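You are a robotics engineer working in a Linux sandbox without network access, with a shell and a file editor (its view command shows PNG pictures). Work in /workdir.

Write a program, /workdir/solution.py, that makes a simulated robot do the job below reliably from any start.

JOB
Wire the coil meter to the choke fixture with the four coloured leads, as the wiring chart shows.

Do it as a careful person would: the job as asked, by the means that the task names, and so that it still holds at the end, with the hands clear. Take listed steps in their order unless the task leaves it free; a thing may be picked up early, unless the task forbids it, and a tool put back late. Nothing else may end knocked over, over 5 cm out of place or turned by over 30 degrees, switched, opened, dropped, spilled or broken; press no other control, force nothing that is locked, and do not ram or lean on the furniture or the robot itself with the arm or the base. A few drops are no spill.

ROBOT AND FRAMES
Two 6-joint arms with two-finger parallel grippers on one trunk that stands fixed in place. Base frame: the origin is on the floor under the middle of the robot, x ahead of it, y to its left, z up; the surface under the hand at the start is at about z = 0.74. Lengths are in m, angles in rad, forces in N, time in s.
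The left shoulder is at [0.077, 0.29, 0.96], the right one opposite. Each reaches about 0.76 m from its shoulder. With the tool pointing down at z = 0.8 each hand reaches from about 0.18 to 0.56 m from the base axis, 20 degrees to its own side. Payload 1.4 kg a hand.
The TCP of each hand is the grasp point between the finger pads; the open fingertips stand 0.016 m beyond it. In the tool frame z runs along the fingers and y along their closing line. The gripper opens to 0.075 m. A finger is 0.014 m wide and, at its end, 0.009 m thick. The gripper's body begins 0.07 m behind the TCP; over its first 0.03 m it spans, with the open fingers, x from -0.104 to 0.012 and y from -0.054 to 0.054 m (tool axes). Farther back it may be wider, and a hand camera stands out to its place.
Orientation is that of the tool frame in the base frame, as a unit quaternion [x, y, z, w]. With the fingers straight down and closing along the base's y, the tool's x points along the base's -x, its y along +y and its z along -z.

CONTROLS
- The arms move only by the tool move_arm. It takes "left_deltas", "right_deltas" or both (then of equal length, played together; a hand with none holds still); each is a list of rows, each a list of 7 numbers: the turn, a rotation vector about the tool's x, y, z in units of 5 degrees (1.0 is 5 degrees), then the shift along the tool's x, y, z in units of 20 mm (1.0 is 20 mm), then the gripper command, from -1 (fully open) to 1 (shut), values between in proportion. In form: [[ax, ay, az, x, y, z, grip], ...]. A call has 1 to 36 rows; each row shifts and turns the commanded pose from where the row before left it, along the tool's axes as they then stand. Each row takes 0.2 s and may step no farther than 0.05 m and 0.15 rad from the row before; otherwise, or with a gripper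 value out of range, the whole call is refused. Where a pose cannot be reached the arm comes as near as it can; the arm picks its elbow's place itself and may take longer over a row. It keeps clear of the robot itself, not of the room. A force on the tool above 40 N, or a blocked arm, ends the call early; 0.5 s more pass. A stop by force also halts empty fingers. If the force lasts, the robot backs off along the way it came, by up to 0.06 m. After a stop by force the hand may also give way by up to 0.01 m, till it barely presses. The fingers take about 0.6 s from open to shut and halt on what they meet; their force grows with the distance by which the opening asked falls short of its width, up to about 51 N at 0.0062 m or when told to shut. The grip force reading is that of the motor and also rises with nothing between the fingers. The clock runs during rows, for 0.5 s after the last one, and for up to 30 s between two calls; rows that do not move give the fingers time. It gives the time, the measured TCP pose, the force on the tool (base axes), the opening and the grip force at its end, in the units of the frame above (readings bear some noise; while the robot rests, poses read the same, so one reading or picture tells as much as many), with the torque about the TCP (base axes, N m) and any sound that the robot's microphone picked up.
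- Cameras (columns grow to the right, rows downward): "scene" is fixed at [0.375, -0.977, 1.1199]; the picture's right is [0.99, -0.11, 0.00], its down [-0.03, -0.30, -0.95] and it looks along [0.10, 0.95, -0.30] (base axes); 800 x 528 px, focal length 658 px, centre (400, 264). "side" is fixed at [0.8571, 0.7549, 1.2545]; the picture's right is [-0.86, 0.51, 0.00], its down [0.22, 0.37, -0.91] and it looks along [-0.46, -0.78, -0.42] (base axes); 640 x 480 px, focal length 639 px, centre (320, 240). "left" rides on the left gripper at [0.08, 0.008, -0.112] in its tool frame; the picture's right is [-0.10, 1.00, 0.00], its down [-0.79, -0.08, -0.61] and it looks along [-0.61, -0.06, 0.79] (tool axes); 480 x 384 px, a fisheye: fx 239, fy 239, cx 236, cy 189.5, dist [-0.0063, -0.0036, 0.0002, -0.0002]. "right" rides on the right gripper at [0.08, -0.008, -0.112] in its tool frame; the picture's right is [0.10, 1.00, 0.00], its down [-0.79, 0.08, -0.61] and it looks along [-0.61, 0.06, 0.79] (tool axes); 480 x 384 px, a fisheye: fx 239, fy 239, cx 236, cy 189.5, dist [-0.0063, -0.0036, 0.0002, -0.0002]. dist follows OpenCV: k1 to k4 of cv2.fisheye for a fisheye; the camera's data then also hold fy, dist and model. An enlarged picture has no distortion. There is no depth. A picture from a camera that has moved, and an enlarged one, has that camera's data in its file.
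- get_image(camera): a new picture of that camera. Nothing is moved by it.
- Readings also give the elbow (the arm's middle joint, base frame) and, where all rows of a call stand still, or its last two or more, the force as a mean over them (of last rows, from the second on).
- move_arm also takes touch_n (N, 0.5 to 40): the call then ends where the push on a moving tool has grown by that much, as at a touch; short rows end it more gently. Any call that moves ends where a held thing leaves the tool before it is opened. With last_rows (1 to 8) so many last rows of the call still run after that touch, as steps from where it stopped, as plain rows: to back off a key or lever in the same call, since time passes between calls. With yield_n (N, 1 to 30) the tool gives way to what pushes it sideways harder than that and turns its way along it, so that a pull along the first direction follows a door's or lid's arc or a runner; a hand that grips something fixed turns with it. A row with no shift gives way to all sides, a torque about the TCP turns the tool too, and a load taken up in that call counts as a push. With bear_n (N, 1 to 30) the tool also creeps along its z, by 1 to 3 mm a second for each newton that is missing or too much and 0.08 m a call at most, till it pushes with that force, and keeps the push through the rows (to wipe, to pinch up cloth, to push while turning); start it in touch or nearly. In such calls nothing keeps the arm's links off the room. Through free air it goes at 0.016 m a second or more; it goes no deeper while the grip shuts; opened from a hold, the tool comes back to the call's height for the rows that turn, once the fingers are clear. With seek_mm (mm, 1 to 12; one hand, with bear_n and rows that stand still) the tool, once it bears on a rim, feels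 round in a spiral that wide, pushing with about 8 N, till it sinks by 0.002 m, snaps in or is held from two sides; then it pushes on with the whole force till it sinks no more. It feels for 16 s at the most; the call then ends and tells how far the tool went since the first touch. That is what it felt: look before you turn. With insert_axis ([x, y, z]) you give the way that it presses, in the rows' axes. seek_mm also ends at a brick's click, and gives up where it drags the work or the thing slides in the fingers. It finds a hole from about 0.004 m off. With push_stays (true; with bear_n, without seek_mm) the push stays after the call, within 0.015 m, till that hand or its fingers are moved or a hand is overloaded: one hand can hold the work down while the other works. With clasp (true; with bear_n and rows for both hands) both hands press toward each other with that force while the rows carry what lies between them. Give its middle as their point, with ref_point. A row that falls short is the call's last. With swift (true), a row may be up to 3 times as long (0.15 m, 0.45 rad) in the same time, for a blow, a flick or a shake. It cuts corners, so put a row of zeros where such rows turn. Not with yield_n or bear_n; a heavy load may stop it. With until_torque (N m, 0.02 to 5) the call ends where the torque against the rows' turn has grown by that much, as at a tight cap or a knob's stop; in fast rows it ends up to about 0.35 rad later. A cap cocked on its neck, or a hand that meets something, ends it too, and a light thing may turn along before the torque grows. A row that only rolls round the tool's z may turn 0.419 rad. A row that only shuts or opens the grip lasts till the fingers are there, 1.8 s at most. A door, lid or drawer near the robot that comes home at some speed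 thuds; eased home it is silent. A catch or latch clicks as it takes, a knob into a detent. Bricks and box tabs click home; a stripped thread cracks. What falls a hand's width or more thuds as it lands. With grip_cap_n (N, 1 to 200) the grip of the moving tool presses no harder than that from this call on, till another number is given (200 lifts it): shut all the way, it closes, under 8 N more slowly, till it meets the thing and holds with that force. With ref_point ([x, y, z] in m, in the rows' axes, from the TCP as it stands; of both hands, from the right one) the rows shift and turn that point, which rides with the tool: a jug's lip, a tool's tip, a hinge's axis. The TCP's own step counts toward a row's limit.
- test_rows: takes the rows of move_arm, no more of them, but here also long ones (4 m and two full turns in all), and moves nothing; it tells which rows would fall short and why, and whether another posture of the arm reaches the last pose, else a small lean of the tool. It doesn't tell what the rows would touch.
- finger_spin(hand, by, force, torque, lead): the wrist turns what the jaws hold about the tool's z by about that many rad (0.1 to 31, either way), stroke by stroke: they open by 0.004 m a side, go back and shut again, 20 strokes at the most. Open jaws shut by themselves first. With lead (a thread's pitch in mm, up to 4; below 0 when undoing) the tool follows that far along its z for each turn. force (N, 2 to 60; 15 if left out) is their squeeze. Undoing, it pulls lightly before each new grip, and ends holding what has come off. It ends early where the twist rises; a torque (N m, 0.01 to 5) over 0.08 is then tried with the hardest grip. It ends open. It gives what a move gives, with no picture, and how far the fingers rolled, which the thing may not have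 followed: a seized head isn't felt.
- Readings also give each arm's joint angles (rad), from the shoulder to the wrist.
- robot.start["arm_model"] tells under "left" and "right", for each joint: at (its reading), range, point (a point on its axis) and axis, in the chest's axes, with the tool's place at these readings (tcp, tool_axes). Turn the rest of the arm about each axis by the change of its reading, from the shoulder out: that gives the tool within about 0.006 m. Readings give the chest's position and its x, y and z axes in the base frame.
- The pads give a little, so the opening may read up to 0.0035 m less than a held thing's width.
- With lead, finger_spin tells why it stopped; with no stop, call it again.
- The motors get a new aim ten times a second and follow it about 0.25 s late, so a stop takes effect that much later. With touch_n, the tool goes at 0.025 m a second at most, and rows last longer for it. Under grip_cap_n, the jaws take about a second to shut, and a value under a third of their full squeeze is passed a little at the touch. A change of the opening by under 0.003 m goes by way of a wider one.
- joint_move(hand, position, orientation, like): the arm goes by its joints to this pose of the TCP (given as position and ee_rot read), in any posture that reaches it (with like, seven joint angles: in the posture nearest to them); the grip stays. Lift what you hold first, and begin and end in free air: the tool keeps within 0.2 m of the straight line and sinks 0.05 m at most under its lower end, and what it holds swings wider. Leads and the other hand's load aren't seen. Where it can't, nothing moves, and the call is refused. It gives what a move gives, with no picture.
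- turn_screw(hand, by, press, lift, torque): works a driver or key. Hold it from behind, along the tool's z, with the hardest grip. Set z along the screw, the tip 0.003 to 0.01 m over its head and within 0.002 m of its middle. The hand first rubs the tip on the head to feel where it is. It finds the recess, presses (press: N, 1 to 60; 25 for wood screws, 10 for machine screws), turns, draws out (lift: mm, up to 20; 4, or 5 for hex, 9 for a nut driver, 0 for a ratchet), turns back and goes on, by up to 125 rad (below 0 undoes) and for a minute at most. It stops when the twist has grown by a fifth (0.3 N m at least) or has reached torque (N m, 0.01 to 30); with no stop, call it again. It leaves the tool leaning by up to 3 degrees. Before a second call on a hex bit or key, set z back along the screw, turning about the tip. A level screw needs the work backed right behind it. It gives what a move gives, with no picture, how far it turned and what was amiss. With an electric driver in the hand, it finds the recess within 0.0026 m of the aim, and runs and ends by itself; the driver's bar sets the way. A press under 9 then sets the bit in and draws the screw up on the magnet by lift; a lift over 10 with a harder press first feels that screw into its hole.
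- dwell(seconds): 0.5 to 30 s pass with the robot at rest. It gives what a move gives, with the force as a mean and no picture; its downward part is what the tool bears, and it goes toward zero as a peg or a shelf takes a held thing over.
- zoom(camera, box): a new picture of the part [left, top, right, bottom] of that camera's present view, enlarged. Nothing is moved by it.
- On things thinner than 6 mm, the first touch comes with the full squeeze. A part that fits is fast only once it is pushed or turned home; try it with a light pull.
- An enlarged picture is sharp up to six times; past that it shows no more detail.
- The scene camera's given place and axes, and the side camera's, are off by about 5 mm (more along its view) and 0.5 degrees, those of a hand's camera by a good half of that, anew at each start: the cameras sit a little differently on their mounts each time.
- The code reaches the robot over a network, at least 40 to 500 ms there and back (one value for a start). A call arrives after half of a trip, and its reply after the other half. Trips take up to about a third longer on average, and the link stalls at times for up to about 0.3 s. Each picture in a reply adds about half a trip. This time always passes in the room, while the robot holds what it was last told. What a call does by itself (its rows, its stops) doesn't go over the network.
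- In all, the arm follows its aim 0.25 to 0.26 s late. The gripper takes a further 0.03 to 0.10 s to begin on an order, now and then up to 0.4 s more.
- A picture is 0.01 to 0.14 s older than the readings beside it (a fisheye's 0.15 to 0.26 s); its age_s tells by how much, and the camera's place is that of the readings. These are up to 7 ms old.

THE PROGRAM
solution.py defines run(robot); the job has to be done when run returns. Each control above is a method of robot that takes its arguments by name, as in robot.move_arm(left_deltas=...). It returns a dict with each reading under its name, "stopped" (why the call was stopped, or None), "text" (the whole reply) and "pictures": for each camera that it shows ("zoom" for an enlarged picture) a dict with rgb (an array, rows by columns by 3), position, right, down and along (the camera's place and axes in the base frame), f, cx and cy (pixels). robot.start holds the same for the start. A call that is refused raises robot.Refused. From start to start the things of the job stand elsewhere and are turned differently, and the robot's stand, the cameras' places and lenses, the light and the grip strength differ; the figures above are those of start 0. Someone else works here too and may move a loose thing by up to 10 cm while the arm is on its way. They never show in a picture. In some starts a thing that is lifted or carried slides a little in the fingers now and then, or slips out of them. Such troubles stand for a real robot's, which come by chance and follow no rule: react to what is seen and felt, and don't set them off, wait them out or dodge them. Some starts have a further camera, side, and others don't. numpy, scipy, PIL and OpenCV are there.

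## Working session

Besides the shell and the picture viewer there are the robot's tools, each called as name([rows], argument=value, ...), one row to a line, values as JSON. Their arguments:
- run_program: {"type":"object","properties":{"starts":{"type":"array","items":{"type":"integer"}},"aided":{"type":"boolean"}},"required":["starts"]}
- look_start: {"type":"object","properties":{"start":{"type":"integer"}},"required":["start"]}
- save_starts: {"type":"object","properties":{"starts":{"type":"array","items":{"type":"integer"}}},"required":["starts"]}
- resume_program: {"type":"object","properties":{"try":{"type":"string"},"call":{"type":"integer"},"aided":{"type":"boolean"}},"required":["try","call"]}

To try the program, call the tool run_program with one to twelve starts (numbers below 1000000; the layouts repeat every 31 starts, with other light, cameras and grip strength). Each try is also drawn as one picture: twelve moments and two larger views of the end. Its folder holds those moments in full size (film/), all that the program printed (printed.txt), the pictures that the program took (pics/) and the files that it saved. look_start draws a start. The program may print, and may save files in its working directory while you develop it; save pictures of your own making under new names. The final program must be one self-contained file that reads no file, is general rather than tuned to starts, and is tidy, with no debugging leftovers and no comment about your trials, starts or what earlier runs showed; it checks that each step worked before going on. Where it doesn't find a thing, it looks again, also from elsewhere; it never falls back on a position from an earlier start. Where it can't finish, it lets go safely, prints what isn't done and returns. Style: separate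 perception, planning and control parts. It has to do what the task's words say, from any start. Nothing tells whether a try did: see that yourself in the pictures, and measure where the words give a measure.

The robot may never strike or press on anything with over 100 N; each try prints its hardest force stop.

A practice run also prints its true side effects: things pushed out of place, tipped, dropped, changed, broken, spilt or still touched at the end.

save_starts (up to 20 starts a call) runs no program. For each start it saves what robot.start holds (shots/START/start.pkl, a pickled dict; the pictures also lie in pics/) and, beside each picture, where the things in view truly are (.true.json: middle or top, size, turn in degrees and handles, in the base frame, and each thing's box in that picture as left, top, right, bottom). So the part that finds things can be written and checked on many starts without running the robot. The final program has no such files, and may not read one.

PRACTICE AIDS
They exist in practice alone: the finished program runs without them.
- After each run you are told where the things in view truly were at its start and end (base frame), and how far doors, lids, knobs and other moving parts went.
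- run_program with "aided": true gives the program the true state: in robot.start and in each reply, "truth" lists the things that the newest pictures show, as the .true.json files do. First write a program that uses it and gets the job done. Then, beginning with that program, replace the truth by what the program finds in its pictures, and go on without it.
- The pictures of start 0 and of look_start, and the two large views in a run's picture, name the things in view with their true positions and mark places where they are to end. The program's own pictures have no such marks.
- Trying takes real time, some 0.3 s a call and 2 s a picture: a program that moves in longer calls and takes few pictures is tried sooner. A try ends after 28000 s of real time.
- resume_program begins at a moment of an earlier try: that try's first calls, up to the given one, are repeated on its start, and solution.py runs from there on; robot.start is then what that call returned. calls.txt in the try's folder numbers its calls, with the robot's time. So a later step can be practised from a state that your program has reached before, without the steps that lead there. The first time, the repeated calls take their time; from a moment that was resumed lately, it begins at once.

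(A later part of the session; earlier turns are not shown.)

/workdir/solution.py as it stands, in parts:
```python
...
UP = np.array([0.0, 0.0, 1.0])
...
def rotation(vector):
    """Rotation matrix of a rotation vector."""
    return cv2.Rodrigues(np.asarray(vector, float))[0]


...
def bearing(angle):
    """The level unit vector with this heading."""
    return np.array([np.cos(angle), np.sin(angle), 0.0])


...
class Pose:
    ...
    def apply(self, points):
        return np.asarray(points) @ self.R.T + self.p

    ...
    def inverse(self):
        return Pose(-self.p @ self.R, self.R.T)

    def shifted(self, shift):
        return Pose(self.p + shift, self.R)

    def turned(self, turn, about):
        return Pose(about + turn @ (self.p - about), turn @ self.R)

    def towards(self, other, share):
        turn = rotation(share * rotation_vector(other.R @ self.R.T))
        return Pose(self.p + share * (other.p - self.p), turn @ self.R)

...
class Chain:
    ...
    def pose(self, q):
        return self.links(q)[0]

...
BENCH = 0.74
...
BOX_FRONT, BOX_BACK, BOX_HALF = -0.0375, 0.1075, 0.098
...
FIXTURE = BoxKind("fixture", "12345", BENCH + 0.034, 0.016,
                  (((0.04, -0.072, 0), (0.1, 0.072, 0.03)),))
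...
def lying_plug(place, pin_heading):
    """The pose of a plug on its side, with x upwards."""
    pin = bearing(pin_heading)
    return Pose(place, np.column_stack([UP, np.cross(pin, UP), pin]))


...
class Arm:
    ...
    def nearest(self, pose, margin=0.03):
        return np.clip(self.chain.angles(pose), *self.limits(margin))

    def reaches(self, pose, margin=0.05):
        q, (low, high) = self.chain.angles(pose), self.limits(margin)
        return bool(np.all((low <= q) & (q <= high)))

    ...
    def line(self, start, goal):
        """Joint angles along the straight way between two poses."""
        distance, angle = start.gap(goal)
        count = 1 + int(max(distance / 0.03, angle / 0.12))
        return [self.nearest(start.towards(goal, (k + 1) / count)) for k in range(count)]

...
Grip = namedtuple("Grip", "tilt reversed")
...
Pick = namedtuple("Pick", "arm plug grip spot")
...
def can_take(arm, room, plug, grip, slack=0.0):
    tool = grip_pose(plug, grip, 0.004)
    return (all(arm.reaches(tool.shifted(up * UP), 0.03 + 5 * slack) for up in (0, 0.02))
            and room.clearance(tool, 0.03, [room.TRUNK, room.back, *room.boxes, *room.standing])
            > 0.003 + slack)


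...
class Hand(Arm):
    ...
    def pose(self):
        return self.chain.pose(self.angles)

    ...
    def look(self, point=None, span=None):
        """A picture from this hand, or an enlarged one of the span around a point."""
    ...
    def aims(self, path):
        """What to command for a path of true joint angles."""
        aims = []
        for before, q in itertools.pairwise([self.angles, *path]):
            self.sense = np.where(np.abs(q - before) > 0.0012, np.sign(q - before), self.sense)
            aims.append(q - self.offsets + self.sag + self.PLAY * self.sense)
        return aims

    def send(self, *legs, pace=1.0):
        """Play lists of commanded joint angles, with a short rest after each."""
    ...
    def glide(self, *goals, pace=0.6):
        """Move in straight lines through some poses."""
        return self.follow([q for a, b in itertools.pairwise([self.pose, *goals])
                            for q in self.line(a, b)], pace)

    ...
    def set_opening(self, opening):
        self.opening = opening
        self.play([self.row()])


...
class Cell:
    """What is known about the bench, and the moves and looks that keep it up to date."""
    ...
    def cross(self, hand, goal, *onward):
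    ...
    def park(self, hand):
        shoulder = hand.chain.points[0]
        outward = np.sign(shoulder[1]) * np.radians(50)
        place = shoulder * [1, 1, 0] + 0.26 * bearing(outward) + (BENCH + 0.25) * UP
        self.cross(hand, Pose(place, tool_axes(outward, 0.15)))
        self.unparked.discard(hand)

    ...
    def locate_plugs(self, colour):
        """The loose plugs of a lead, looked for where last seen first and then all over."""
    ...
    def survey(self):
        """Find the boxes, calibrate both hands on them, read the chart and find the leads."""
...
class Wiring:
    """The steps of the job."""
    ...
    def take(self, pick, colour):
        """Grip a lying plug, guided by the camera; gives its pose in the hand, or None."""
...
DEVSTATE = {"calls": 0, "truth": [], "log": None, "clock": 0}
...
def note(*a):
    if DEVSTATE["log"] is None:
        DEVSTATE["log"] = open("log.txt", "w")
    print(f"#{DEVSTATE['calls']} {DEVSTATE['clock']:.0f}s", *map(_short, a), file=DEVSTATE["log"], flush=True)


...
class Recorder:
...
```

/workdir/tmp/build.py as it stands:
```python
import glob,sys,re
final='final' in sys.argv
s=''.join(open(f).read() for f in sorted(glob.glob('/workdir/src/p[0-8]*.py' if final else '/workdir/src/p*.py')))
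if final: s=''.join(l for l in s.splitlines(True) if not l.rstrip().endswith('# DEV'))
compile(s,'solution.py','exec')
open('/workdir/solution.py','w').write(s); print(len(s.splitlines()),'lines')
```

View /workdir/tmp/a.png

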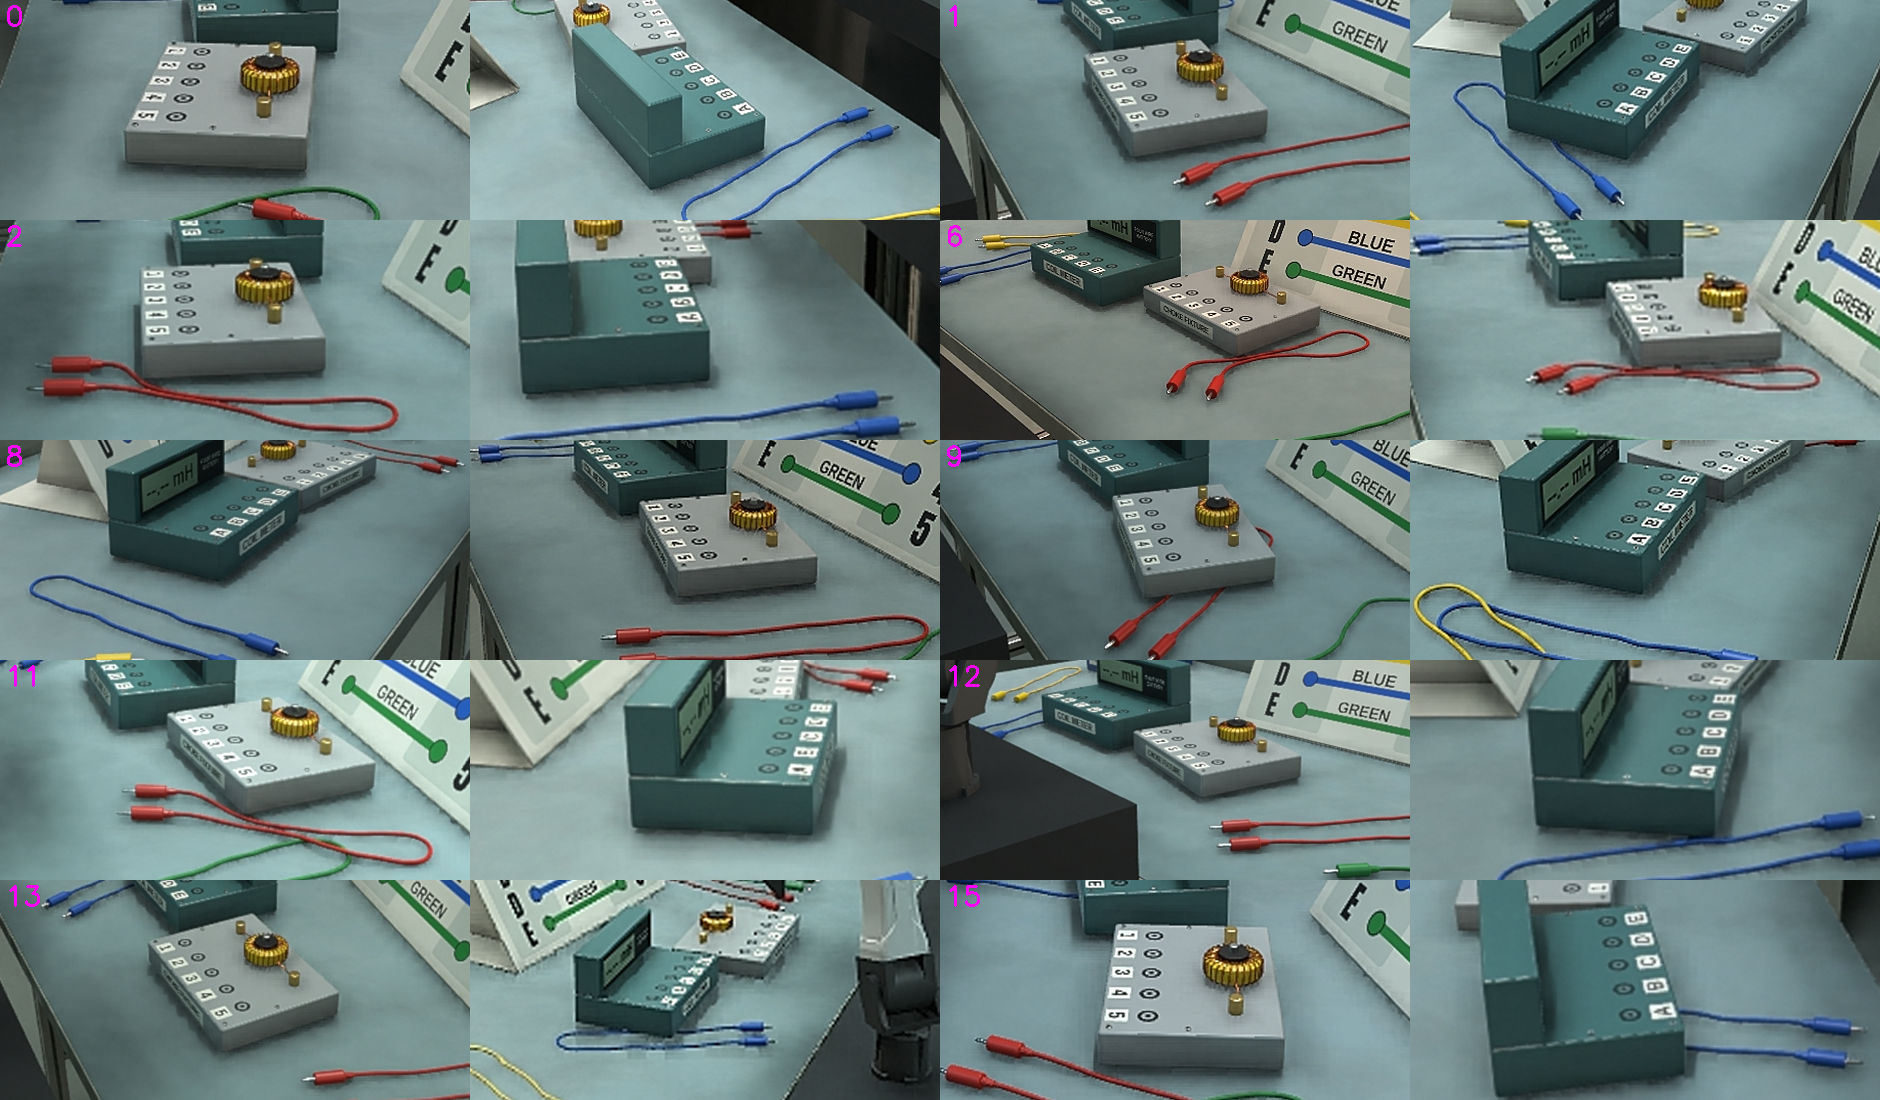

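View /workdir/tmp/b.png

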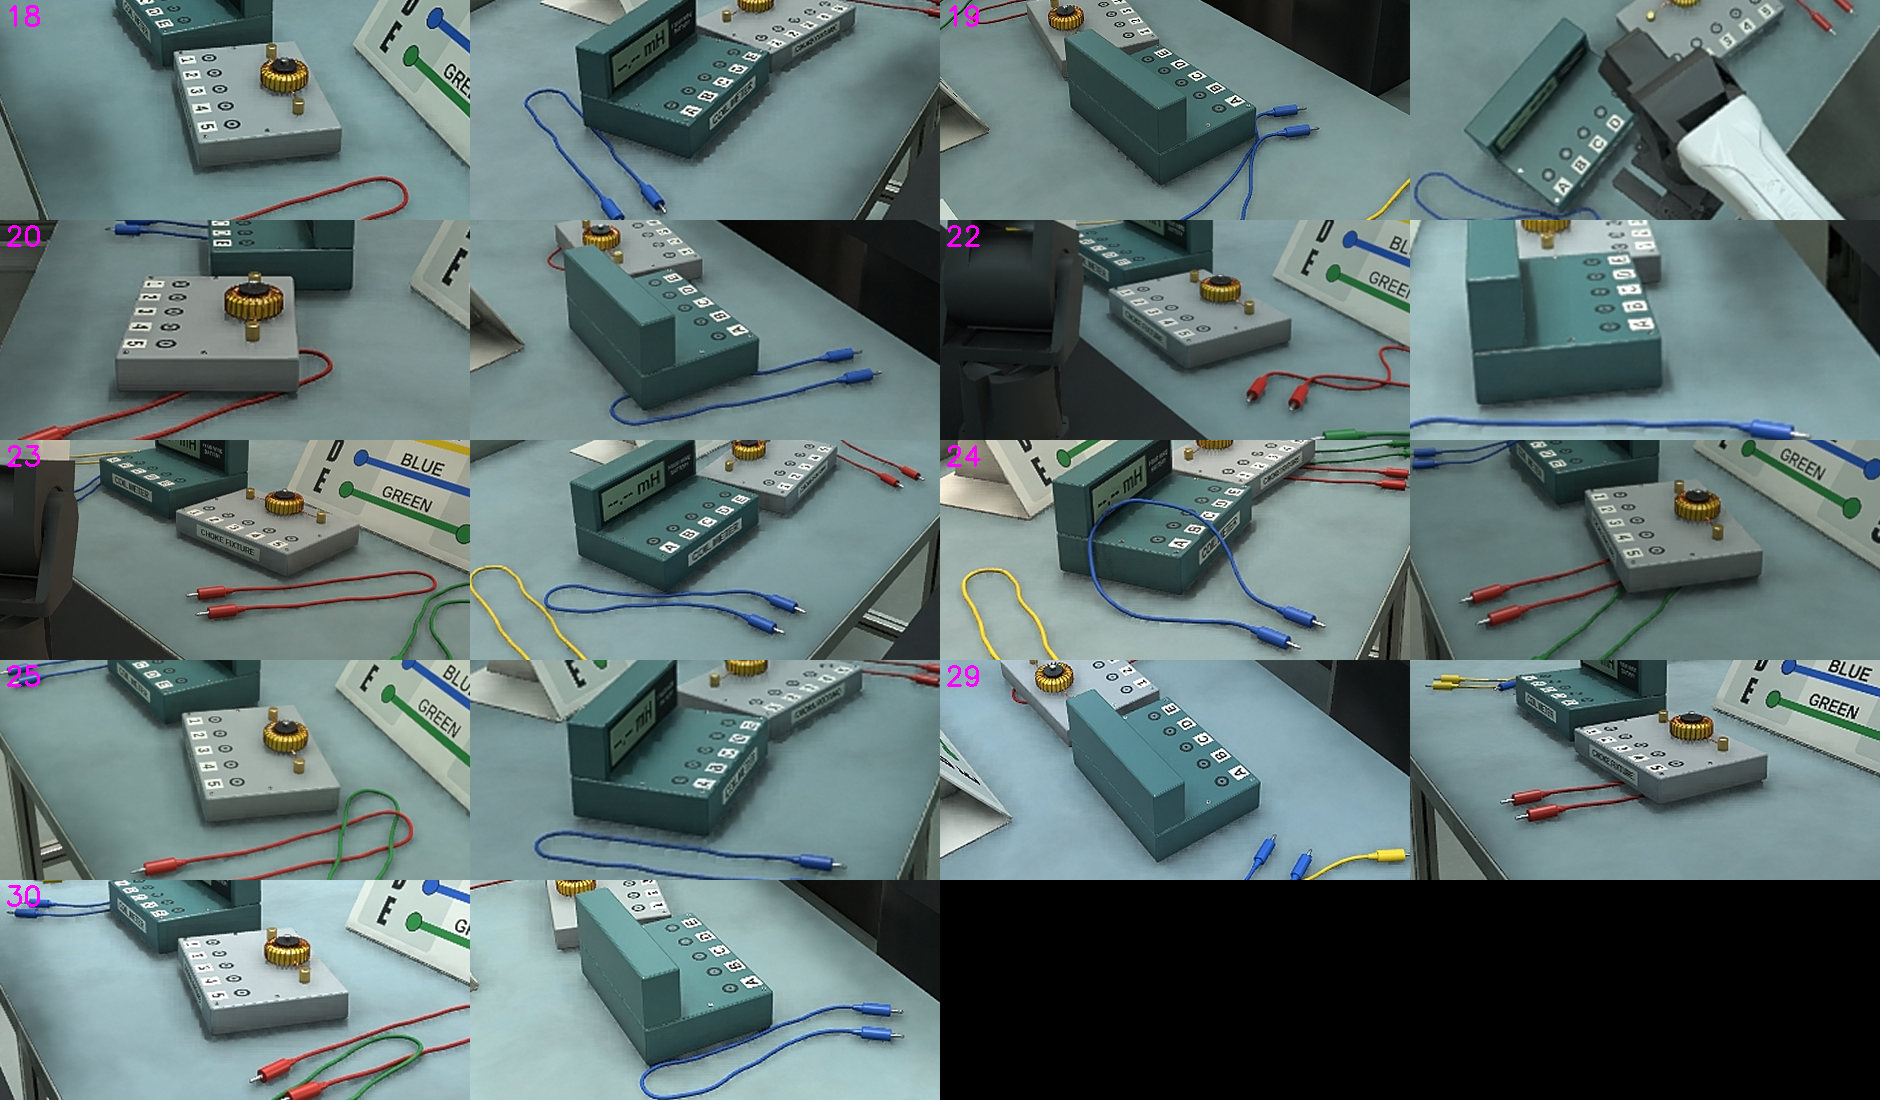

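```bash
cd /workdir; ls -l --time-style=full-iso runs/014_start14/ | head -8; cat > tmp/exp2.py <<'E'

ELEV = np.radians(50)
def run(robot):
    robot = Recorder(robot)
    cell = Cell(robot)
    cell.survey()
    w = Wiring(cell)
    def state(colour):
        robot.get_image(camera="scene")
        return [(t["name"], np.array(t["centre"]), t.get("yaw"), t.get("tilt")) for t in DEVSTATE["truth"] if "fixture" in t["name"] or t["name"] == colour + " plug"]
    for colour, hand, sign in (("red", cell.hands[1], -1),):
        plugs = cell.locate_plugs(colour)
        room = cell.room()
        plugs.sort(key=lambda p: -sign * p.p[1])
        picks = [Pick(hand, p, g, None) for p in plugs for g in [Grip(np.radians(t), False) for t in (24, 12, 0, -12)] if can_take(hand, room, p, g, 0.002)]
        if not picks:
            continue
        held = w.take(picks[0], colour)
        if held is None:
            continue
        other = [p for p in plugs if p is not picks[0].plug][0]
        hand.glide(hand.pose.shifted(0.012 * UP))
        start = hand.pose
        note("PULL0", picks[0].grip, state(colour))
        box = cell.estimate.box(FIXTURE)
        corner = box.apply([BOX_FRONT, sign * BOX_HALF, BENCH - FIXTURE.top])
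        goal = None
        for az in np.radians([-120, -110, -100, -130]):
            d = bearing(az) * np.cos(ELEV) + UP * np.sin(ELEV)
            place = corner + 0.5 * d
            for pitch in np.radians(np.arange(50, -40, -10)):
                plug = lying_plug(place, az)
                plug = plug.turned(rotation(np.cross(bearing(az), UP) * pitch), place)
                if hand.reaches(plug @ held.inverse()):
                    goal = plug @ held.inverse()
                    break
            if goal is not None:
                break
        note("PULL goal", goal.p, az * 57.3, pitch * 57.3)
        for k in range(1, 15):
            want = start.towards(goal, k / 14)
            ok = hand.send(hand.aims([hand.nearest(want)]), pace=0.4)
            lag = (hand.chain.pose(hand.aim).p - hand.chain.pose(hand.reading).p)
            note("PULL", k, ok, hand.pose.p, lag * 1e3, hand.force, state(colour) if k % 2 == 0 else "")
            if not ok or not hand.holds_plug or np.linalg.norm(lag) > 0.1:
                break
        hand.look()
        spot = lying_plug([0.33, corner[1] + sign * 0.15, BENCH + 0.012], np.pi) @ held.inverse()
        hand.send(hand.aims(hand.line(hand.pose, spot)), pace=0.6)
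        hand.set_opening(0.03)
        hand.glide(hand.pose.shifted(0.04 * UP))
    for hand in list(cell.unparked):
        cell.park(hand)
E
python tmp/build.py; cat tmp/exp2.py >> solution.py
```

```text
total 1580
-rw-r--r-- 1 agent agent    1948 1970-01-01 00:00:00.000000000 +0000 calls.txt
drwxr-xr-x 2 agent agent    4096 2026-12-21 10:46:28.870322572 +0000 film
-rw-r--r-- 1 agent agent 1435335 1970-01-01 00:00:00.000000000 +0000 film.png
-rw-r--r-- 1 agent agent   13979 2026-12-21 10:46:12.278322734 +0000 log.txt
drwxr-xr-x 2 agent agent    4096 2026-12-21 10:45:53.857856675 +0000 pics
-rw-r--r-- 1 agent agent       0 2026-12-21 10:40:06.811395173 +0000 printed.txt
-rw-r--r-- 1 agent agent   85482 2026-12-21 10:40:05.453137259 +0000 solution.py
1767 lines
```

run_program(starts=[14,24,9,29,20,4], aided=true)

```text
start 14: the program crashed; ended at 58 s after 33 calls; force stops 0; side effects: cm red lead b is still touched; picture: runs/015_start14/film.png
truly, at the start (base frame, m): red lead middle [0.434, -0.193, 0.743]; red plug middle [0.283, -0.219, 0.746], turned -72.0 degrees; red plug middle [0.296, -0.261, 0.746], turned -72.0 degrees; yellow lead middle [0.571, 0.536, 0.743]; yellow plug middle [0.419, 0.509, 0.746], turned -72.0 degrees; yellow plug middle [0.433, 0.467, 0.746], turned -72.0 degrees; blue lead middle [0.49, 0.163, 0.743]; blue plug middle [0.373, 0.265, 0.746], turned -123.0 degrees; blue plug middle [0.349, 0.227, 0.746], turned -123.0 degrees; green lead middle [0.458, -0.287, 0.743]; green plug middle [0.313, -0.338, 0.746], turned -62.0 degrees; green plug middle [0.333, -0.377, 0.746], turned -62.0 degrees; coil meter middle [0.488, 0.115, 0.795], turned -90.0 degrees; choke fixture middle [0.535, -0.106,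 0.772], turned -91.0 degrees
truly, at the end (base frame, m): red lead middle [0.434, -0.193, 0.745]; red plug middle [0.283, -0.219, 0.747], turned -72.0 degrees; red plug middle [0.296, -0.263, 0.757], turned -72.0 degrees; yellow lead middle [0.571, 0.536, 0.743]; yellow plug middle [0.419, 0.509, 0.746], turned -72.0 degrees; yellow plug middle [0.433, 0.467, 0.746], turned -72.0 degrees; blue lead middle [0.49, 0.163, 0.743]; blue plug middle [0.373, 0.265, 0.746], turned -123.0 degrees; blue plug middle [0.349, 0.227, 0.746], turned -123.0 degrees; green lead middle [0.458, -0.287, 0.743]; green plug middle [0.313, -0.338, 0.746], turned -62.0 degrees; green plug middle [0.333, -0.377, 0.746], turned -62.0 degrees; choke fixture middle [0.535, -0.106, 0.772], turned -91.0 degrees; coil meter middle [0.488, 0.115, 0.795], turned -90.0 degrees
Traceback (most recent call last):
  File "solution.py", line 1806, in run
    note("PULL goal", goal.p, az * 57.3, pitch * 57.3)
                      ^^^^^^
AttributeError: 'NoneType' object has no attribute 'p'

start 24: the program ran to its end; ended at 59 s after 33 calls; force stops 0; side effects: none; picture: runs/015_start24/film.png
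truly, at the start (base frame, m): red lead middle [0.48, -0.052, 0.743]; red plug middle [0.326, -0.047, 0.746], turned -84.0 degrees; red plug middle [0.331, -0.09, 0.746], turned -84.0 degrees; yellow lead middle [0.596, 0.418, 0.743]; yellow plug middle [0.491, 0.531, 0.746], turned -129.0 degrees; yellow plug middle [0.464, 0.497, 0.746], turned -129.0 degrees; blue lead middle [0.479, 0.301, 0.769]; blue plug middle [0.349, 0.353, 0.746], turned -104.0 degrees; blue plug middle [0.338, 0.311, 0.746], turned -104.0 degrees; green lead middle [0.464, -0.113, 0.743]; green plug middle [0.325, -0.18, 0.746], turned -56.0 degrees; green plug middle [0.35, -0.216, 0.746], turned -56.0 degrees; choke fixture middle [0.544, -0.023, 0.773], turned -100.0 degrees; coil meter middle [0.538, 0.215, 0.794], turned -90.0 degrees
truly, at the end (base frame, m): red lead middle [0.48, -0.052, 0.743]; red plug middle [0.326, -0.047, 0.746], turned -84.0 degrees; red plug middle [0.331, -0.09, 0.746], turned -84.0 degrees; yellow lead middle [0.596, 0.418, 0.743]; yellow plug middle [0.491, 0.531, 0.746], turned -129.0 degrees; yellow plug middle [0.464, 0.497, 0.746], turned -129.0 degrees; blue lead middle [0.479, 0.301, 0.769]; blue plug middle [0.349, 0.353, 0.746], turned -104.0 degrees; blue plug middle [0.338, 0.311, 0.746], turned -104.0 degrees; green lead middle [0.464, -0.113, 0.743]; green plug middle [0.325, -0.18, 0.746], turned -56.0 degrees; green plug middle [0.35, -0.216, 0.746], turned -56.0 degrees

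start 9: the program ran to its end; ended at 52 s after 32 calls; force stops 0; side effects: none; picture: runs/015_start9/film.png
truly, at the start (base frame, m): red lead middle [0.441, -0.281, 0.743]; red plug middle [0.297, -0.335, 0.747], turned -62.0 degrees; red plug middle [0.318, -0.374, 0.746], turned -61.0 degrees; yellow lead middle [0.505, 0.227, 0.744]; yellow plug middle [0.383, 0.321, 0.746], turned -120.0 degrees; yellow plug middle [0.363, 0.285, 0.746], turned -123.0 degrees; blue lead middle [0.456, 0.202, 0.744]; blue plug middle [0.309, 0.224, 0.746], turned -90.0 degrees; blue plug middle [0.297, 0.184, 0.746], turned -91.0 degrees; green lead middle [0.521, -0.488, 0.743]; green plug middle [0.386, -0.456, 0.746], turned -95.0 degrees; green plug middle [0.383, -0.5, 0.746], turned -95.0 degrees; choke fixture middle [0.442, -0.217, 0.772], turned -107.0 degrees; coil meter middle [0.488, 0.015, 0.794], turned -90.0 degrees; wiring chart middle [0.73, -0.295, 0.873], turned -97.0 degrees
truly, at the end (base frame, m): red lead middle [0.441, -0.281, 0.743]; red plug middle [0.297, -0.335, 0.747], turned -62.0 degrees; red plug middle [0.318, -0.374, 0.746], turned -61.0 degrees; yellow lead middle [0.505, 0.227, 0.744]; yellow plug middle [0.383, 0.321, 0.746], turned -120.0 degrees; yellow plug middle [0.363, 0.285, 0.746], turned -123.0 degrees; blue lead middle [0.456, 0.202, 0.744]; blue plug middle [0.309, 0.224, 0.746], turned -90.0 degrees; blue plug middle [0.297, 0.184, 0.746], turned -91.0 degrees; green lead middle [0.521, -0.488, 0.743]; green plug middle [0.386, -0.456, 0.746], turned -95.0 degrees; green plug middle [0.383, -0.5, 0.746], turned -95.0 degrees; choke fixture middle [0.442, -0.217, 0.772], turned -107.0 degrees

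start 29: the program ran to its end; ended at 54 s after 32 calls; force stops 0; side effects: none; picture: runs/015_start29/film.png
truly, at the start (base frame, m): red lead middle [0.499, -0.155, 0.743]; red plug middle [0.346, -0.131, 0.746], turned -91.0 degrees; red plug middle [0.346, -0.175, 0.746], turned -91.0 degrees; yellow lead middle [0.548, 0.343, 0.743]; yellow plug middle [0.415, 0.394, 0.746], turned -122.0 degrees; yellow plug middle [0.392, 0.356, 0.746], turned -122.0 degrees; blue lead middle [0.64, 0.317, 0.743]; blue plug middle [0.483, 0.308, 0.746], turned -65.0 degrees; blue plug middle [0.502, 0.269, 0.746], turned -65.0 degrees; green lead middle [0.546, -0.488, 0.743]; green plug middle [0.414, -0.409, 0.746], turned -113.0 degrees; green plug middle [0.397, -0.449, 0.746], turned -113.0 degrees; coil meter middle [0.537, 0.115, 0.794], turned -90.0 degrees; choke fixture middle [0.532, -0.111, 0.772], turned -88.0 degrees
truly, at the end (base frame, m): red lead middle [0.499, -0.155, 0.743]; red plug middle [0.346, -0.131, 0.746], turned -91.0 degrees; red plug middle [0.346, -0.175, 0.746], turned -91.0 degrees; yellow lead middle [0.548, 0.343, 0.743]; yellow plug middle [0.415, 0.394, 0.746], turned -122.0 degrees; yellow plug middle [0.392, 0.356, 0.746], turned -122.0 degrees; blue lead middle [0.64, 0.317, 0.743]; blue plug middle [0.483, 0.308, 0.746], turned -65.0 degrees; blue plug middle [0.502, 0.269, 0.746], turned -65.0 degrees; green lead middle [0.546, -0.488, 0.743]; green plug middle [0.414, -0.409, 0.746], turned -113.0 degrees; green plug middle [0.397, -0.449, 0.746], turned -113.0 degrees

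start 20: the program crashed; ended at 56 s after 33 calls; force stops 0; side effects: cm red lead b is still touched; picture: runs/015_start20/film.png
truly, at the start (base frame, m): red lead middle [0.419, -0.263, 0.743]; red plug middle [0.285, -0.339, 0.746], turned -52.0 degrees; red plug middle [0.313, -0.374, 0.746], turned -52.0 degrees; yellow lead middle [0.543, 0.386, 0.743]; yellow plug middle [0.389, 0.393, 0.746], turned -84.0 degrees; yellow plug middle [0.393, 0.349, 0.746], turned -84.0 degrees; blue lead middle [0.47, 0.172, 0.743]; blue plug middle [0.326, 0.228, 0.746], turned -103.0 degrees; blue plug middle [0.316, 0.185, 0.746], turned -103.0 degrees; green lead middle [0.477, -0.453, 0.743]; green plug middle [0.324, -0.437, 0.746], turned -88.0 degrees; green plug middle [0.326, -0.481, 0.746], turned -88.0 degrees; choke fixture middle [0.415, -0.165, 0.772], turned -94.0 degrees; coil meter middle [0.488, 0.065, 0.794], turned -90.0 degrees
truly, at the end (base frame, m): red lead middle [0.42, -0.264, 0.744]; red plug middle [0.286, -0.339, 0.747], turned -52.0 degrees; red plug middle [0.317, -0.378, 0.757], turned -52.0 degrees; yellow lead middle [0.543, 0.386, 0.743]; yellow plug middle [0.389, 0.393, 0.746], turned -84.0 degrees; yellow plug middle [0.393, 0.349, 0.746], turned -84.0 degrees; blue lead middle [0.47, 0.172, 0.743]; blue plug middle [0.326, 0.228, 0.746], turned -103.0 degrees; blue plug middle [0.316, 0.185, 0.746], turned -103.0 degrees; green lead middle [0.477, -0.453, 0.743]; green plug middle [0.324, -0.437, 0.746], turned -88.0 degrees; green plug middle [0.326, -0.481, 0.746], turned -88.0 degrees; choke fixture middle [0.415, -0.165, 0.772], turned -94.0 degrees
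Traceback (most recent call last):
  File "solution.py", line 1806, in run
    note("PULL goal", goal.p, az * 57.3, pitch * 57.3)
                      ^^^^^^
AttributeError: 'NoneType' object has no attribute 'p'

start 4: the program ran to its end; ended at 51 s after 29 calls; force stops 0; side effects: none; picture: runs/015_start4/film.png
truly, at the start (base frame, m): red lead middle [0.477, -0.286, 0.743]; red plug middle [0.328, -0.325, 0.746], turned -67.0 degrees; red plug middle [0.346, -0.366, 0.746], turned -67.0 degrees; yellow lead middle [0.489, 0.323, 0.743]; yellow plug middle [0.346, 0.381, 0.746], turned -104.0 degrees; yellow plug middle [0.336, 0.338, 0.746], turned -104.0 degrees; blue lead middle [0.524, 0.211, 0.743]; blue plug middle [0.379, 0.182, 0.746], turned -84.0 degrees; blue plug middle [0.384, 0.138, 0.746], turned -84.0 degrees; green lead middle [0.563, -0.447, 0.743]; green plug middle [0.413, -0.477, 0.746], turned -70.0 degrees; green plug middle [0.427, -0.518, 0.746], turned -70.0 degrees; choke fixture middle [0.512, -0.173, 0.772], turned -115.0 degrees; coil meter middle [0.537, 0.065, 0.794], turned -90.0 degrees
truly, at the end (base frame, m): red lead middle [0.477, -0.286, 0.743]; red plug middle [0.328, -0.325, 0.746], turned -67.0 degrees; red plug middle [0.346, -0.366, 0.746], turned -67.0 degrees; yellow lead middle [0.489, 0.323, 0.743]; yellow plug middle [0.346, 0.381, 0.746], turned -104.0 degrees; yellow plug middle [0.336, 0.338, 0.746], turned -104.0 degrees; blue lead middle [0.524, 0.211, 0.743]; blue plug middle [0.379, 0.182, 0.746], turned -84.0 degrees; blue plug middle [0.384, 0.138, 0.746], turned -84.0 degrees; green lead middle [0.563, -0.447, 0.743]; green plug middle [0.413, -0.477, 0.746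], turned -70.0 degrees; green plug middle [0.427, -0.518, 0.746], turned -70.0 degrees
```

```bash
cd /workdir; for s in 14 24 9 29 20 4; do echo == $s; grep -E "PULL" runs/015_start$s/log.txt | sed 's/choke //; s/coil //; s/ plug//g' | cut -d' ' -f3- | cut -c1-230 | grep -E "PULL0|goal|fixture|red|False"; done
```

```text
== 14
PULL0 (0.209 False) ((red [0.283 -0.219 0.747] -72.0 90) (red [0.296 -0.263 0.757] -72.0 91) (fixture [0.535 -0.106 0.772] -91.0 0))
== 24
== 9
== 29
== 20
PULL0 (0.419 False) ((red [0.286 -0.339 0.747] -52.0 90) (red [0.317 -0.378 0.757] -52.0 90) (fixture [0.415 -0.165 0.772] -94.0 0))
== 4
```

```bash
cd /workdir; ls; wc -l src/*; cat src/p00_head.py src/p05_chain.py src/p10_view.py
```

```text
pics
runs
shots
solution.py
src
start0
tmp
   95 src/p00_head.py
   63 src/p05_chain.py
  145 src/p10_view.py
  231 src/p20_panels.py
  212 src/p30_plugs.py
   83 src/p40_chart.py
   64 src/p45_estimate.py
  147 src/p50_room.py
  120 src/p55_grips.py
  147 src/p60_hand.py
  408 src/p70_job.py
   52 src/p90_dev.py
 1767 total
"""Wire the coil meter to the choke fixture with four leads, as the wiring chart shows."""
import copy
import functools
import itertools
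from collections import namedtuple

import cv2
import numpy as np
from scipy.spatial.transform import Rotation

cv2.setNumThreads(1)

# ======================================================================
# Geometry
# ======================================================================

UP = np.array([0.0, 0.0, 1.0])


def unit(v):
    return v / (np.linalg.norm(v, axis=-1, keepdims=True) + 1e-12)


def rotation(vector):
    """Rotation matrix of a rotation vector."""
    return cv2.Rodrigues(np.asarray(vector, float))[0]


def rotation_vector(matrix):
    return Rotation.from_matrix(matrix).as_rotvec()


def nearest_rotation(matrix):
    u, _, vt = np.linalg.svd(np.asarray(matrix, float))
    return u @ vt


def turn_onto(a, b):
    """The smallest rotation that takes the direction a to the direction b."""
    axis = np.cross(a, b)
    return rotation(unit(axis) * np.arctan2(np.linalg.norm(axis), np.dot(a, b)))


def angle_between(a, b):
    return float(np.arccos(np.clip(np.dot(unit(a), unit(b)), -1.0, 1.0)))


def heading(v):
    return float(np.arctan2(v[1], v[0]))


def bearing(angle):
    """The level unit vector with this heading."""
    return np.array([np.cos(angle), np.sin(angle), 0.0])


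def wrap(angle):
    return (angle + np.pi) % (2 * np.pi) - np.pi


class Pose:
    """A rigid placement: position p and axes R (as columns)."""

    def __init__(self, p, R=None):
        self.p = np.array(p, float)
        self.R = np.eye(3) if R is None else np.array(R, float)

    def __matmul__(self, other):
        return Pose(self.apply(other.p), self.R @ other.R)

    def apply(self, points):
        return np.asarray(points) @ self.R.T + self.p

    def local(self, points):
        return (np.asarray(points) - self.p) @ self.R

    def inverse(self):
        return Pose(-self.p @ self.R, self.R.T)

    def shifted(self, shift):
        return Pose(self.p + shift, self.R)

    def turned(self, turn, about):
        return Pose(about + turn @ (self.p - about), turn @ self.R)

    def towards(self, other, share):
        turn = rotation(share * rotation_vector(other.R @ self.R.T))
        return Pose(self.p + share * (other.p - self.p), turn @ self.R)

    def gap(self, other):
        """Distance and angle to another pose."""
        return (float(np.linalg.norm(other.p - self.p)),
                float(np.linalg.norm(rotation_vector(other.R @ self.R.T))))




# ======================================================================
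# Geometry: the arm's joints
# ======================================================================

class Chain:
    """Kinematics of one arm: a swivel, three parallel hinges and two crossing wrist axes."""

    SQUARE = np.array([0, 0, np.pi / 2, 0, np.pi / 2, 0])

    def __init__(self, model, chest):
        used = [i for i, (low, high) in enumerate(model["range"]) if high > low]
        self.limits = np.array(model["range"], float)[used]
        self.zero = np.array(model["at"], float)[used]
        self.points = chest.apply(np.array(model["point"], float)[used])
        self.axes = unit(np.array(model["axis"], float)[used]) @ chest.R.T
        self.tool = chest @ Pose(model["tcp"], nearest_rotation(np.array(model["tool_axes"]).T))
        self.tool, self.points, self.axes = self.links(self.SQUARE)
        self.zero = self.SQUARE
        self.points[:, 1] = self.points[0, 1]
        self.axes = np.round(self.axes)
        self.crossing = np.array([self.points[4, 0], self.points[0, 1], self.points[5, 2]])

    def links(self, q):
        """The tool's pose, and a point on each joint's axis with that axis."""
        moved, points, axes = Pose(np.zeros(3)), [], []
        for point, axis, angle in zip(self.points, self.axes, q - self.zero):
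            points.append(moved.apply(point))
            axes.append(moved.R @ axis)
            moved = moved.turned(rotation(axes[-1] * angle), points[-1])
        return moved @ self.tool, np.array(points), np.array(axes)

    def pose(self, q):
        return self.links(q)[0]

    def jacobian(self, q, point):
        """How a point on the tool shifts, and how the tool turns, with each joint."""
        _, points, axes = self.links(q)
        return np.vstack([np.cross(axes, point - points).T, axes.T])

    def angles(self, pose):
        """Joint angles for a pose, elbow up; out of reach the elbow comes out straight."""
        def planar(v):
            return complex(v[2], v[0])

        swivel, shoulder, elbow, wrist = self.points[:4]
        turn = pose.R @ self.tool.R.T
        crossing = pose.p + turn @ (self.crossing - self.tool.p)
        q1 = heading(crossing - swivel) * self.axes[0, 2]
        undo = rotation(-q1 * self.axes[0])
        hinge, sideways, roll = self.axes[3:]
        pointing, across = undo @ turn @ roll, (undo @ turn).T @ hinge
        q5 = np.arcsin(np.clip(pointing @ np.cross(sideways, roll), -1, 1))
        q6 = np.arctan2(np.cross(across, hinge) @ roll, across @ hinge)
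        pitch = np.angle(planar(pointing) / planar(roll))
        reach = (planar(undo @ (crossing - swivel) + swivel - shoulder)
                 - np.exp(1j * pitch) * planar(self.crossing - wrist))
        upper, fore = planar(elbow - shoulder), planar(wrist - elbow)
        cosine = (abs(reach) ** 2 - abs(upper) ** 2 - abs(fore) ** 2) / (2 * abs(upper * fore))
        q3 = np.arccos(np.clip(cosine, -1, 1)) - np.angle(fore / upper)
        q2 = np.angle(reach / (upper + np.exp(1j * q3) * fore))
        return self.zero + [q1, q2, q3, wrap(pitch - q2 - q3), q5, q6]
# ======================================================================
# Perception: pictures
# ======================================================================

class View:
    """A picture with its camera model; the camera's axes are right, down, along."""

    def __init__(self, data):
        axes = np.transpose([data["right"], data["down"], data["along"]])
        self.pose = Pose(data["position"], nearest_rotation(axes))
        self.f = float(data["f"])
        self.focal = np.array([self.f, data.get("fy", self.f)], float)
        self.centre = np.array([data["cx"], data["cy"]], float) - 0.5
        self.fisheye = np.array(data["dist"], float) if data.get("model") == "fisheye" else None
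        self.rgb = np.asarray(data["rgb"], np.float32)
        self.green = np.ascontiguousarray(self.rgb[..., 1])
        self.size = np.array(self.rgb.shape[1::-1])

    def _stretch(self, angle):
        k, a = self.fisheye, angle * angle
        return 1 + a * (k[0] + a * (k[1] + a * (k[2] + a * k[3])))

    def project(self, points):
        q = self.pose.local(points)
        if self.fisheye is None:
            plane = q[..., :2] / np.maximum(q[..., 2:], 1e-4)
        else:
            radius = np.linalg.norm(q[..., :2], axis=-1, keepdims=True) + 1e-12
            angle = np.minimum(np.arctan2(radius, q[..., 2:]), 1.8)
            plane = q[..., :2] / radius * angle * self._stretch(angle)
        return plane * self.focal + self.centre

    def rays(self, pixels):
        plane = (np.asarray(pixels, float) - self.centre) / self.focal
        if self.fisheye is None:
            q = np.concatenate([plane, np.ones_like(plane[..., :1])], -1)
        else:
            radius = np.linalg.norm(plane, axis=-1, keepdims=True) + 1e-12
            angle = radius
            for _ in range(4):
                angle = radius / self._stretch(angle)
            q = np.concatenate([plane / radius * np.sin(angle), np.cos(angle)], -1)
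        return unit(q) @ self.pose.R.T

    def on_level(self, pixels, height):
        rays = self.rays(pixels)
        return self.pose.p + rays * (height - self.pose.p[2]) / np.minimum(rays[..., 2:], -0.02)

    def shows(self, pixels, margin=2):
        return np.all((pixels >= margin) & (pixels <= self.size - 1 - margin), axis=-1)

    def scale_at(self, point):
        """Pixels per metre at a point."""
        q = self.pose.local(point)
        return self.f / (np.linalg.norm(q) if self.fisheye is not None else max(q[2], 1e-3))


def sample(image, pixels):
    """Values of an image at a two-dimensional array of pixel positions."""
    pixels = np.asarray(pixels, np.float32)
    return cv2.remap(image, pixels[..., 0], pixels[..., 1], cv2.INTER_LINEAR,
                     borderMode=cv2.BORDER_REPLICATE)


class Plan:
    """A view redrawn as a map of one level: columns run along x, rows along y."""

    def __init__(self, view, height, cell):
        grid = np.stack(np.meshgrid(*[np.linspace(0, n - 1, 25) for n in view.size]), axis=-1)
        reach = 1.25 * (view.pose.p[2] - height)
        seen = np.clip(view.on_level(grid, height), view.pose.p - reach, view.pose.p + reach)
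        xs, ys = (np.arange(seen[..., k].min(), seen[..., k].max() + cell, cell) for k in (0, 1))
        self.cell = cell
        self.points = np.stack([*np.meshgrid(xs, ys), np.full((len(ys), len(xs)), height)], -1)
        self.pixels = view.project(self.points)
        self.valid = view.shows(self.pixels)

    def of(self, image):
        return sample(image, self.pixels)


def peaks(score, apart, least):
    """Cells of the local maxima of a score, best first."""
    size = 2 * int(apart) + 1
    cells = np.argwhere((score >= cv2.dilate(score, np.ones((size, size)))) & (score > least))
    return sorted(map(tuple, cells), key=lambda cell: -score[cell])


def edge_normals(view, points, tangents, rising):
    """Where modelled edges lie in a view, and their normals there towards the rising side."""
    pixels = view.project(points)
    normals = unit(view.project(points + 1e-4 * tangents) - pixels)[:, ::-1] * [1, -1]
    side = np.sum((view.project(points + 1e-4 * rising) - pixels) * normals, axis=1)
    return pixels, normals * np.where(side < 0, -1, 1)[:, None]


def find_edges(image, pixels, normals, reach):
    """The clearest rise in value along each normal: its offset and its height."""
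    offsets = np.arange(-reach - 2, reach + 2.01, 0.5)
    profile = sample(image, pixels[:, None] + offsets[None, :, None] * normals[:, None])
    rise = cv2.GaussianBlur(profile[:, 2:] - profile[:, :-2], (7, 1), 1.3)
    offsets = offsets[1:-1]
    favour = np.exp(-0.5 * (offsets / (reach + 1.0)) ** 2)
    best = np.argmax((rise * favour)[:, 2:-2], axis=1) + 2
    rows = np.arange(len(best))
    for _ in range(2):
        best = np.clip(best + np.argmax([rise[rows, best + k] for k in (-1, 0, 1)], axis=0) - 1,
                       1, len(offsets) - 2)
    before, peak, after = (rise[rows, best + k] for k in (-1, 0, 1))
    fine = np.clip(0.5 * (after - before) / np.maximum(2 * peak - before - after, 1e-6), -1, 1)
    is_peak = (peak >= before) & (peak >= after)
    return offsets[best] + 0.5 * fine, np.where(is_peak, np.maximum(peak, 0), 0)


Fit = namedtuple("Fit", "pose met doubt")


def fit_outline(view, image, outline, guess, spread, reaches, least_rise):
    """Move a modelled thing until its outline lies on the picture's edges.

    outline(pose) gives points, their tangents, the directions in which the image's value
    rises, and weights. spread is the doubt in the guess: three shifts and
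    three turns along the thing's own axes. The result tells which points met an edge, and
    the covariance that is left.
    """
    pose, stiffness = guess, 1 / np.asarray(spread) ** 2
    for reach in reaches:
        points, tangents, rising, weights = outline(pose)
        pixels, normals = edge_normals(view, points, tangents, rising)
        offsets, rise = find_edges(image, pixels, normals, reach)
        trust = weights * view.shows(pixels) * np.clip(rise / least_rise - 0.5, 0, 1)

        moves = [np.tile(axis, (len(points), 1)) for axis in pose.R.T]
        moves += [np.cross(axis, points - pose.p) for axis in pose.R.T]
        slopes = np.stack([np.sum((view.project(points + 1e-5 * m) - pixels) * normals, axis=1)
                           for m in moves], axis=1) / 1e-5
        drift = np.r_[(pose.p - guess.p) @ pose.R, rotation_vector(pose.R @ guess.R.T) @ pose.R]
        left = offsets
        for tolerance in reach * np.array([1.0, 0.6, 0.4, 0.3]) + 0.15:
            w = trust / (1 + (left / tolerance) ** 2) ** 2 / max(tolerance, 0.7) ** 2
            doubt = np.linalg.inv((slopes.T * w) @ slopes + np.diag(stiffness))
            step = doubt @ (slopes.T @ (w * offsets) - stiffness * drift)
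            left = offsets - slopes @ step
        pose = pose @ Pose(step[:3], rotation(step[3:]))
    return Fit(pose, (trust > 0.3 * weights) & (weights > 0) & (np.abs(left) < 1.2), doubt)
```

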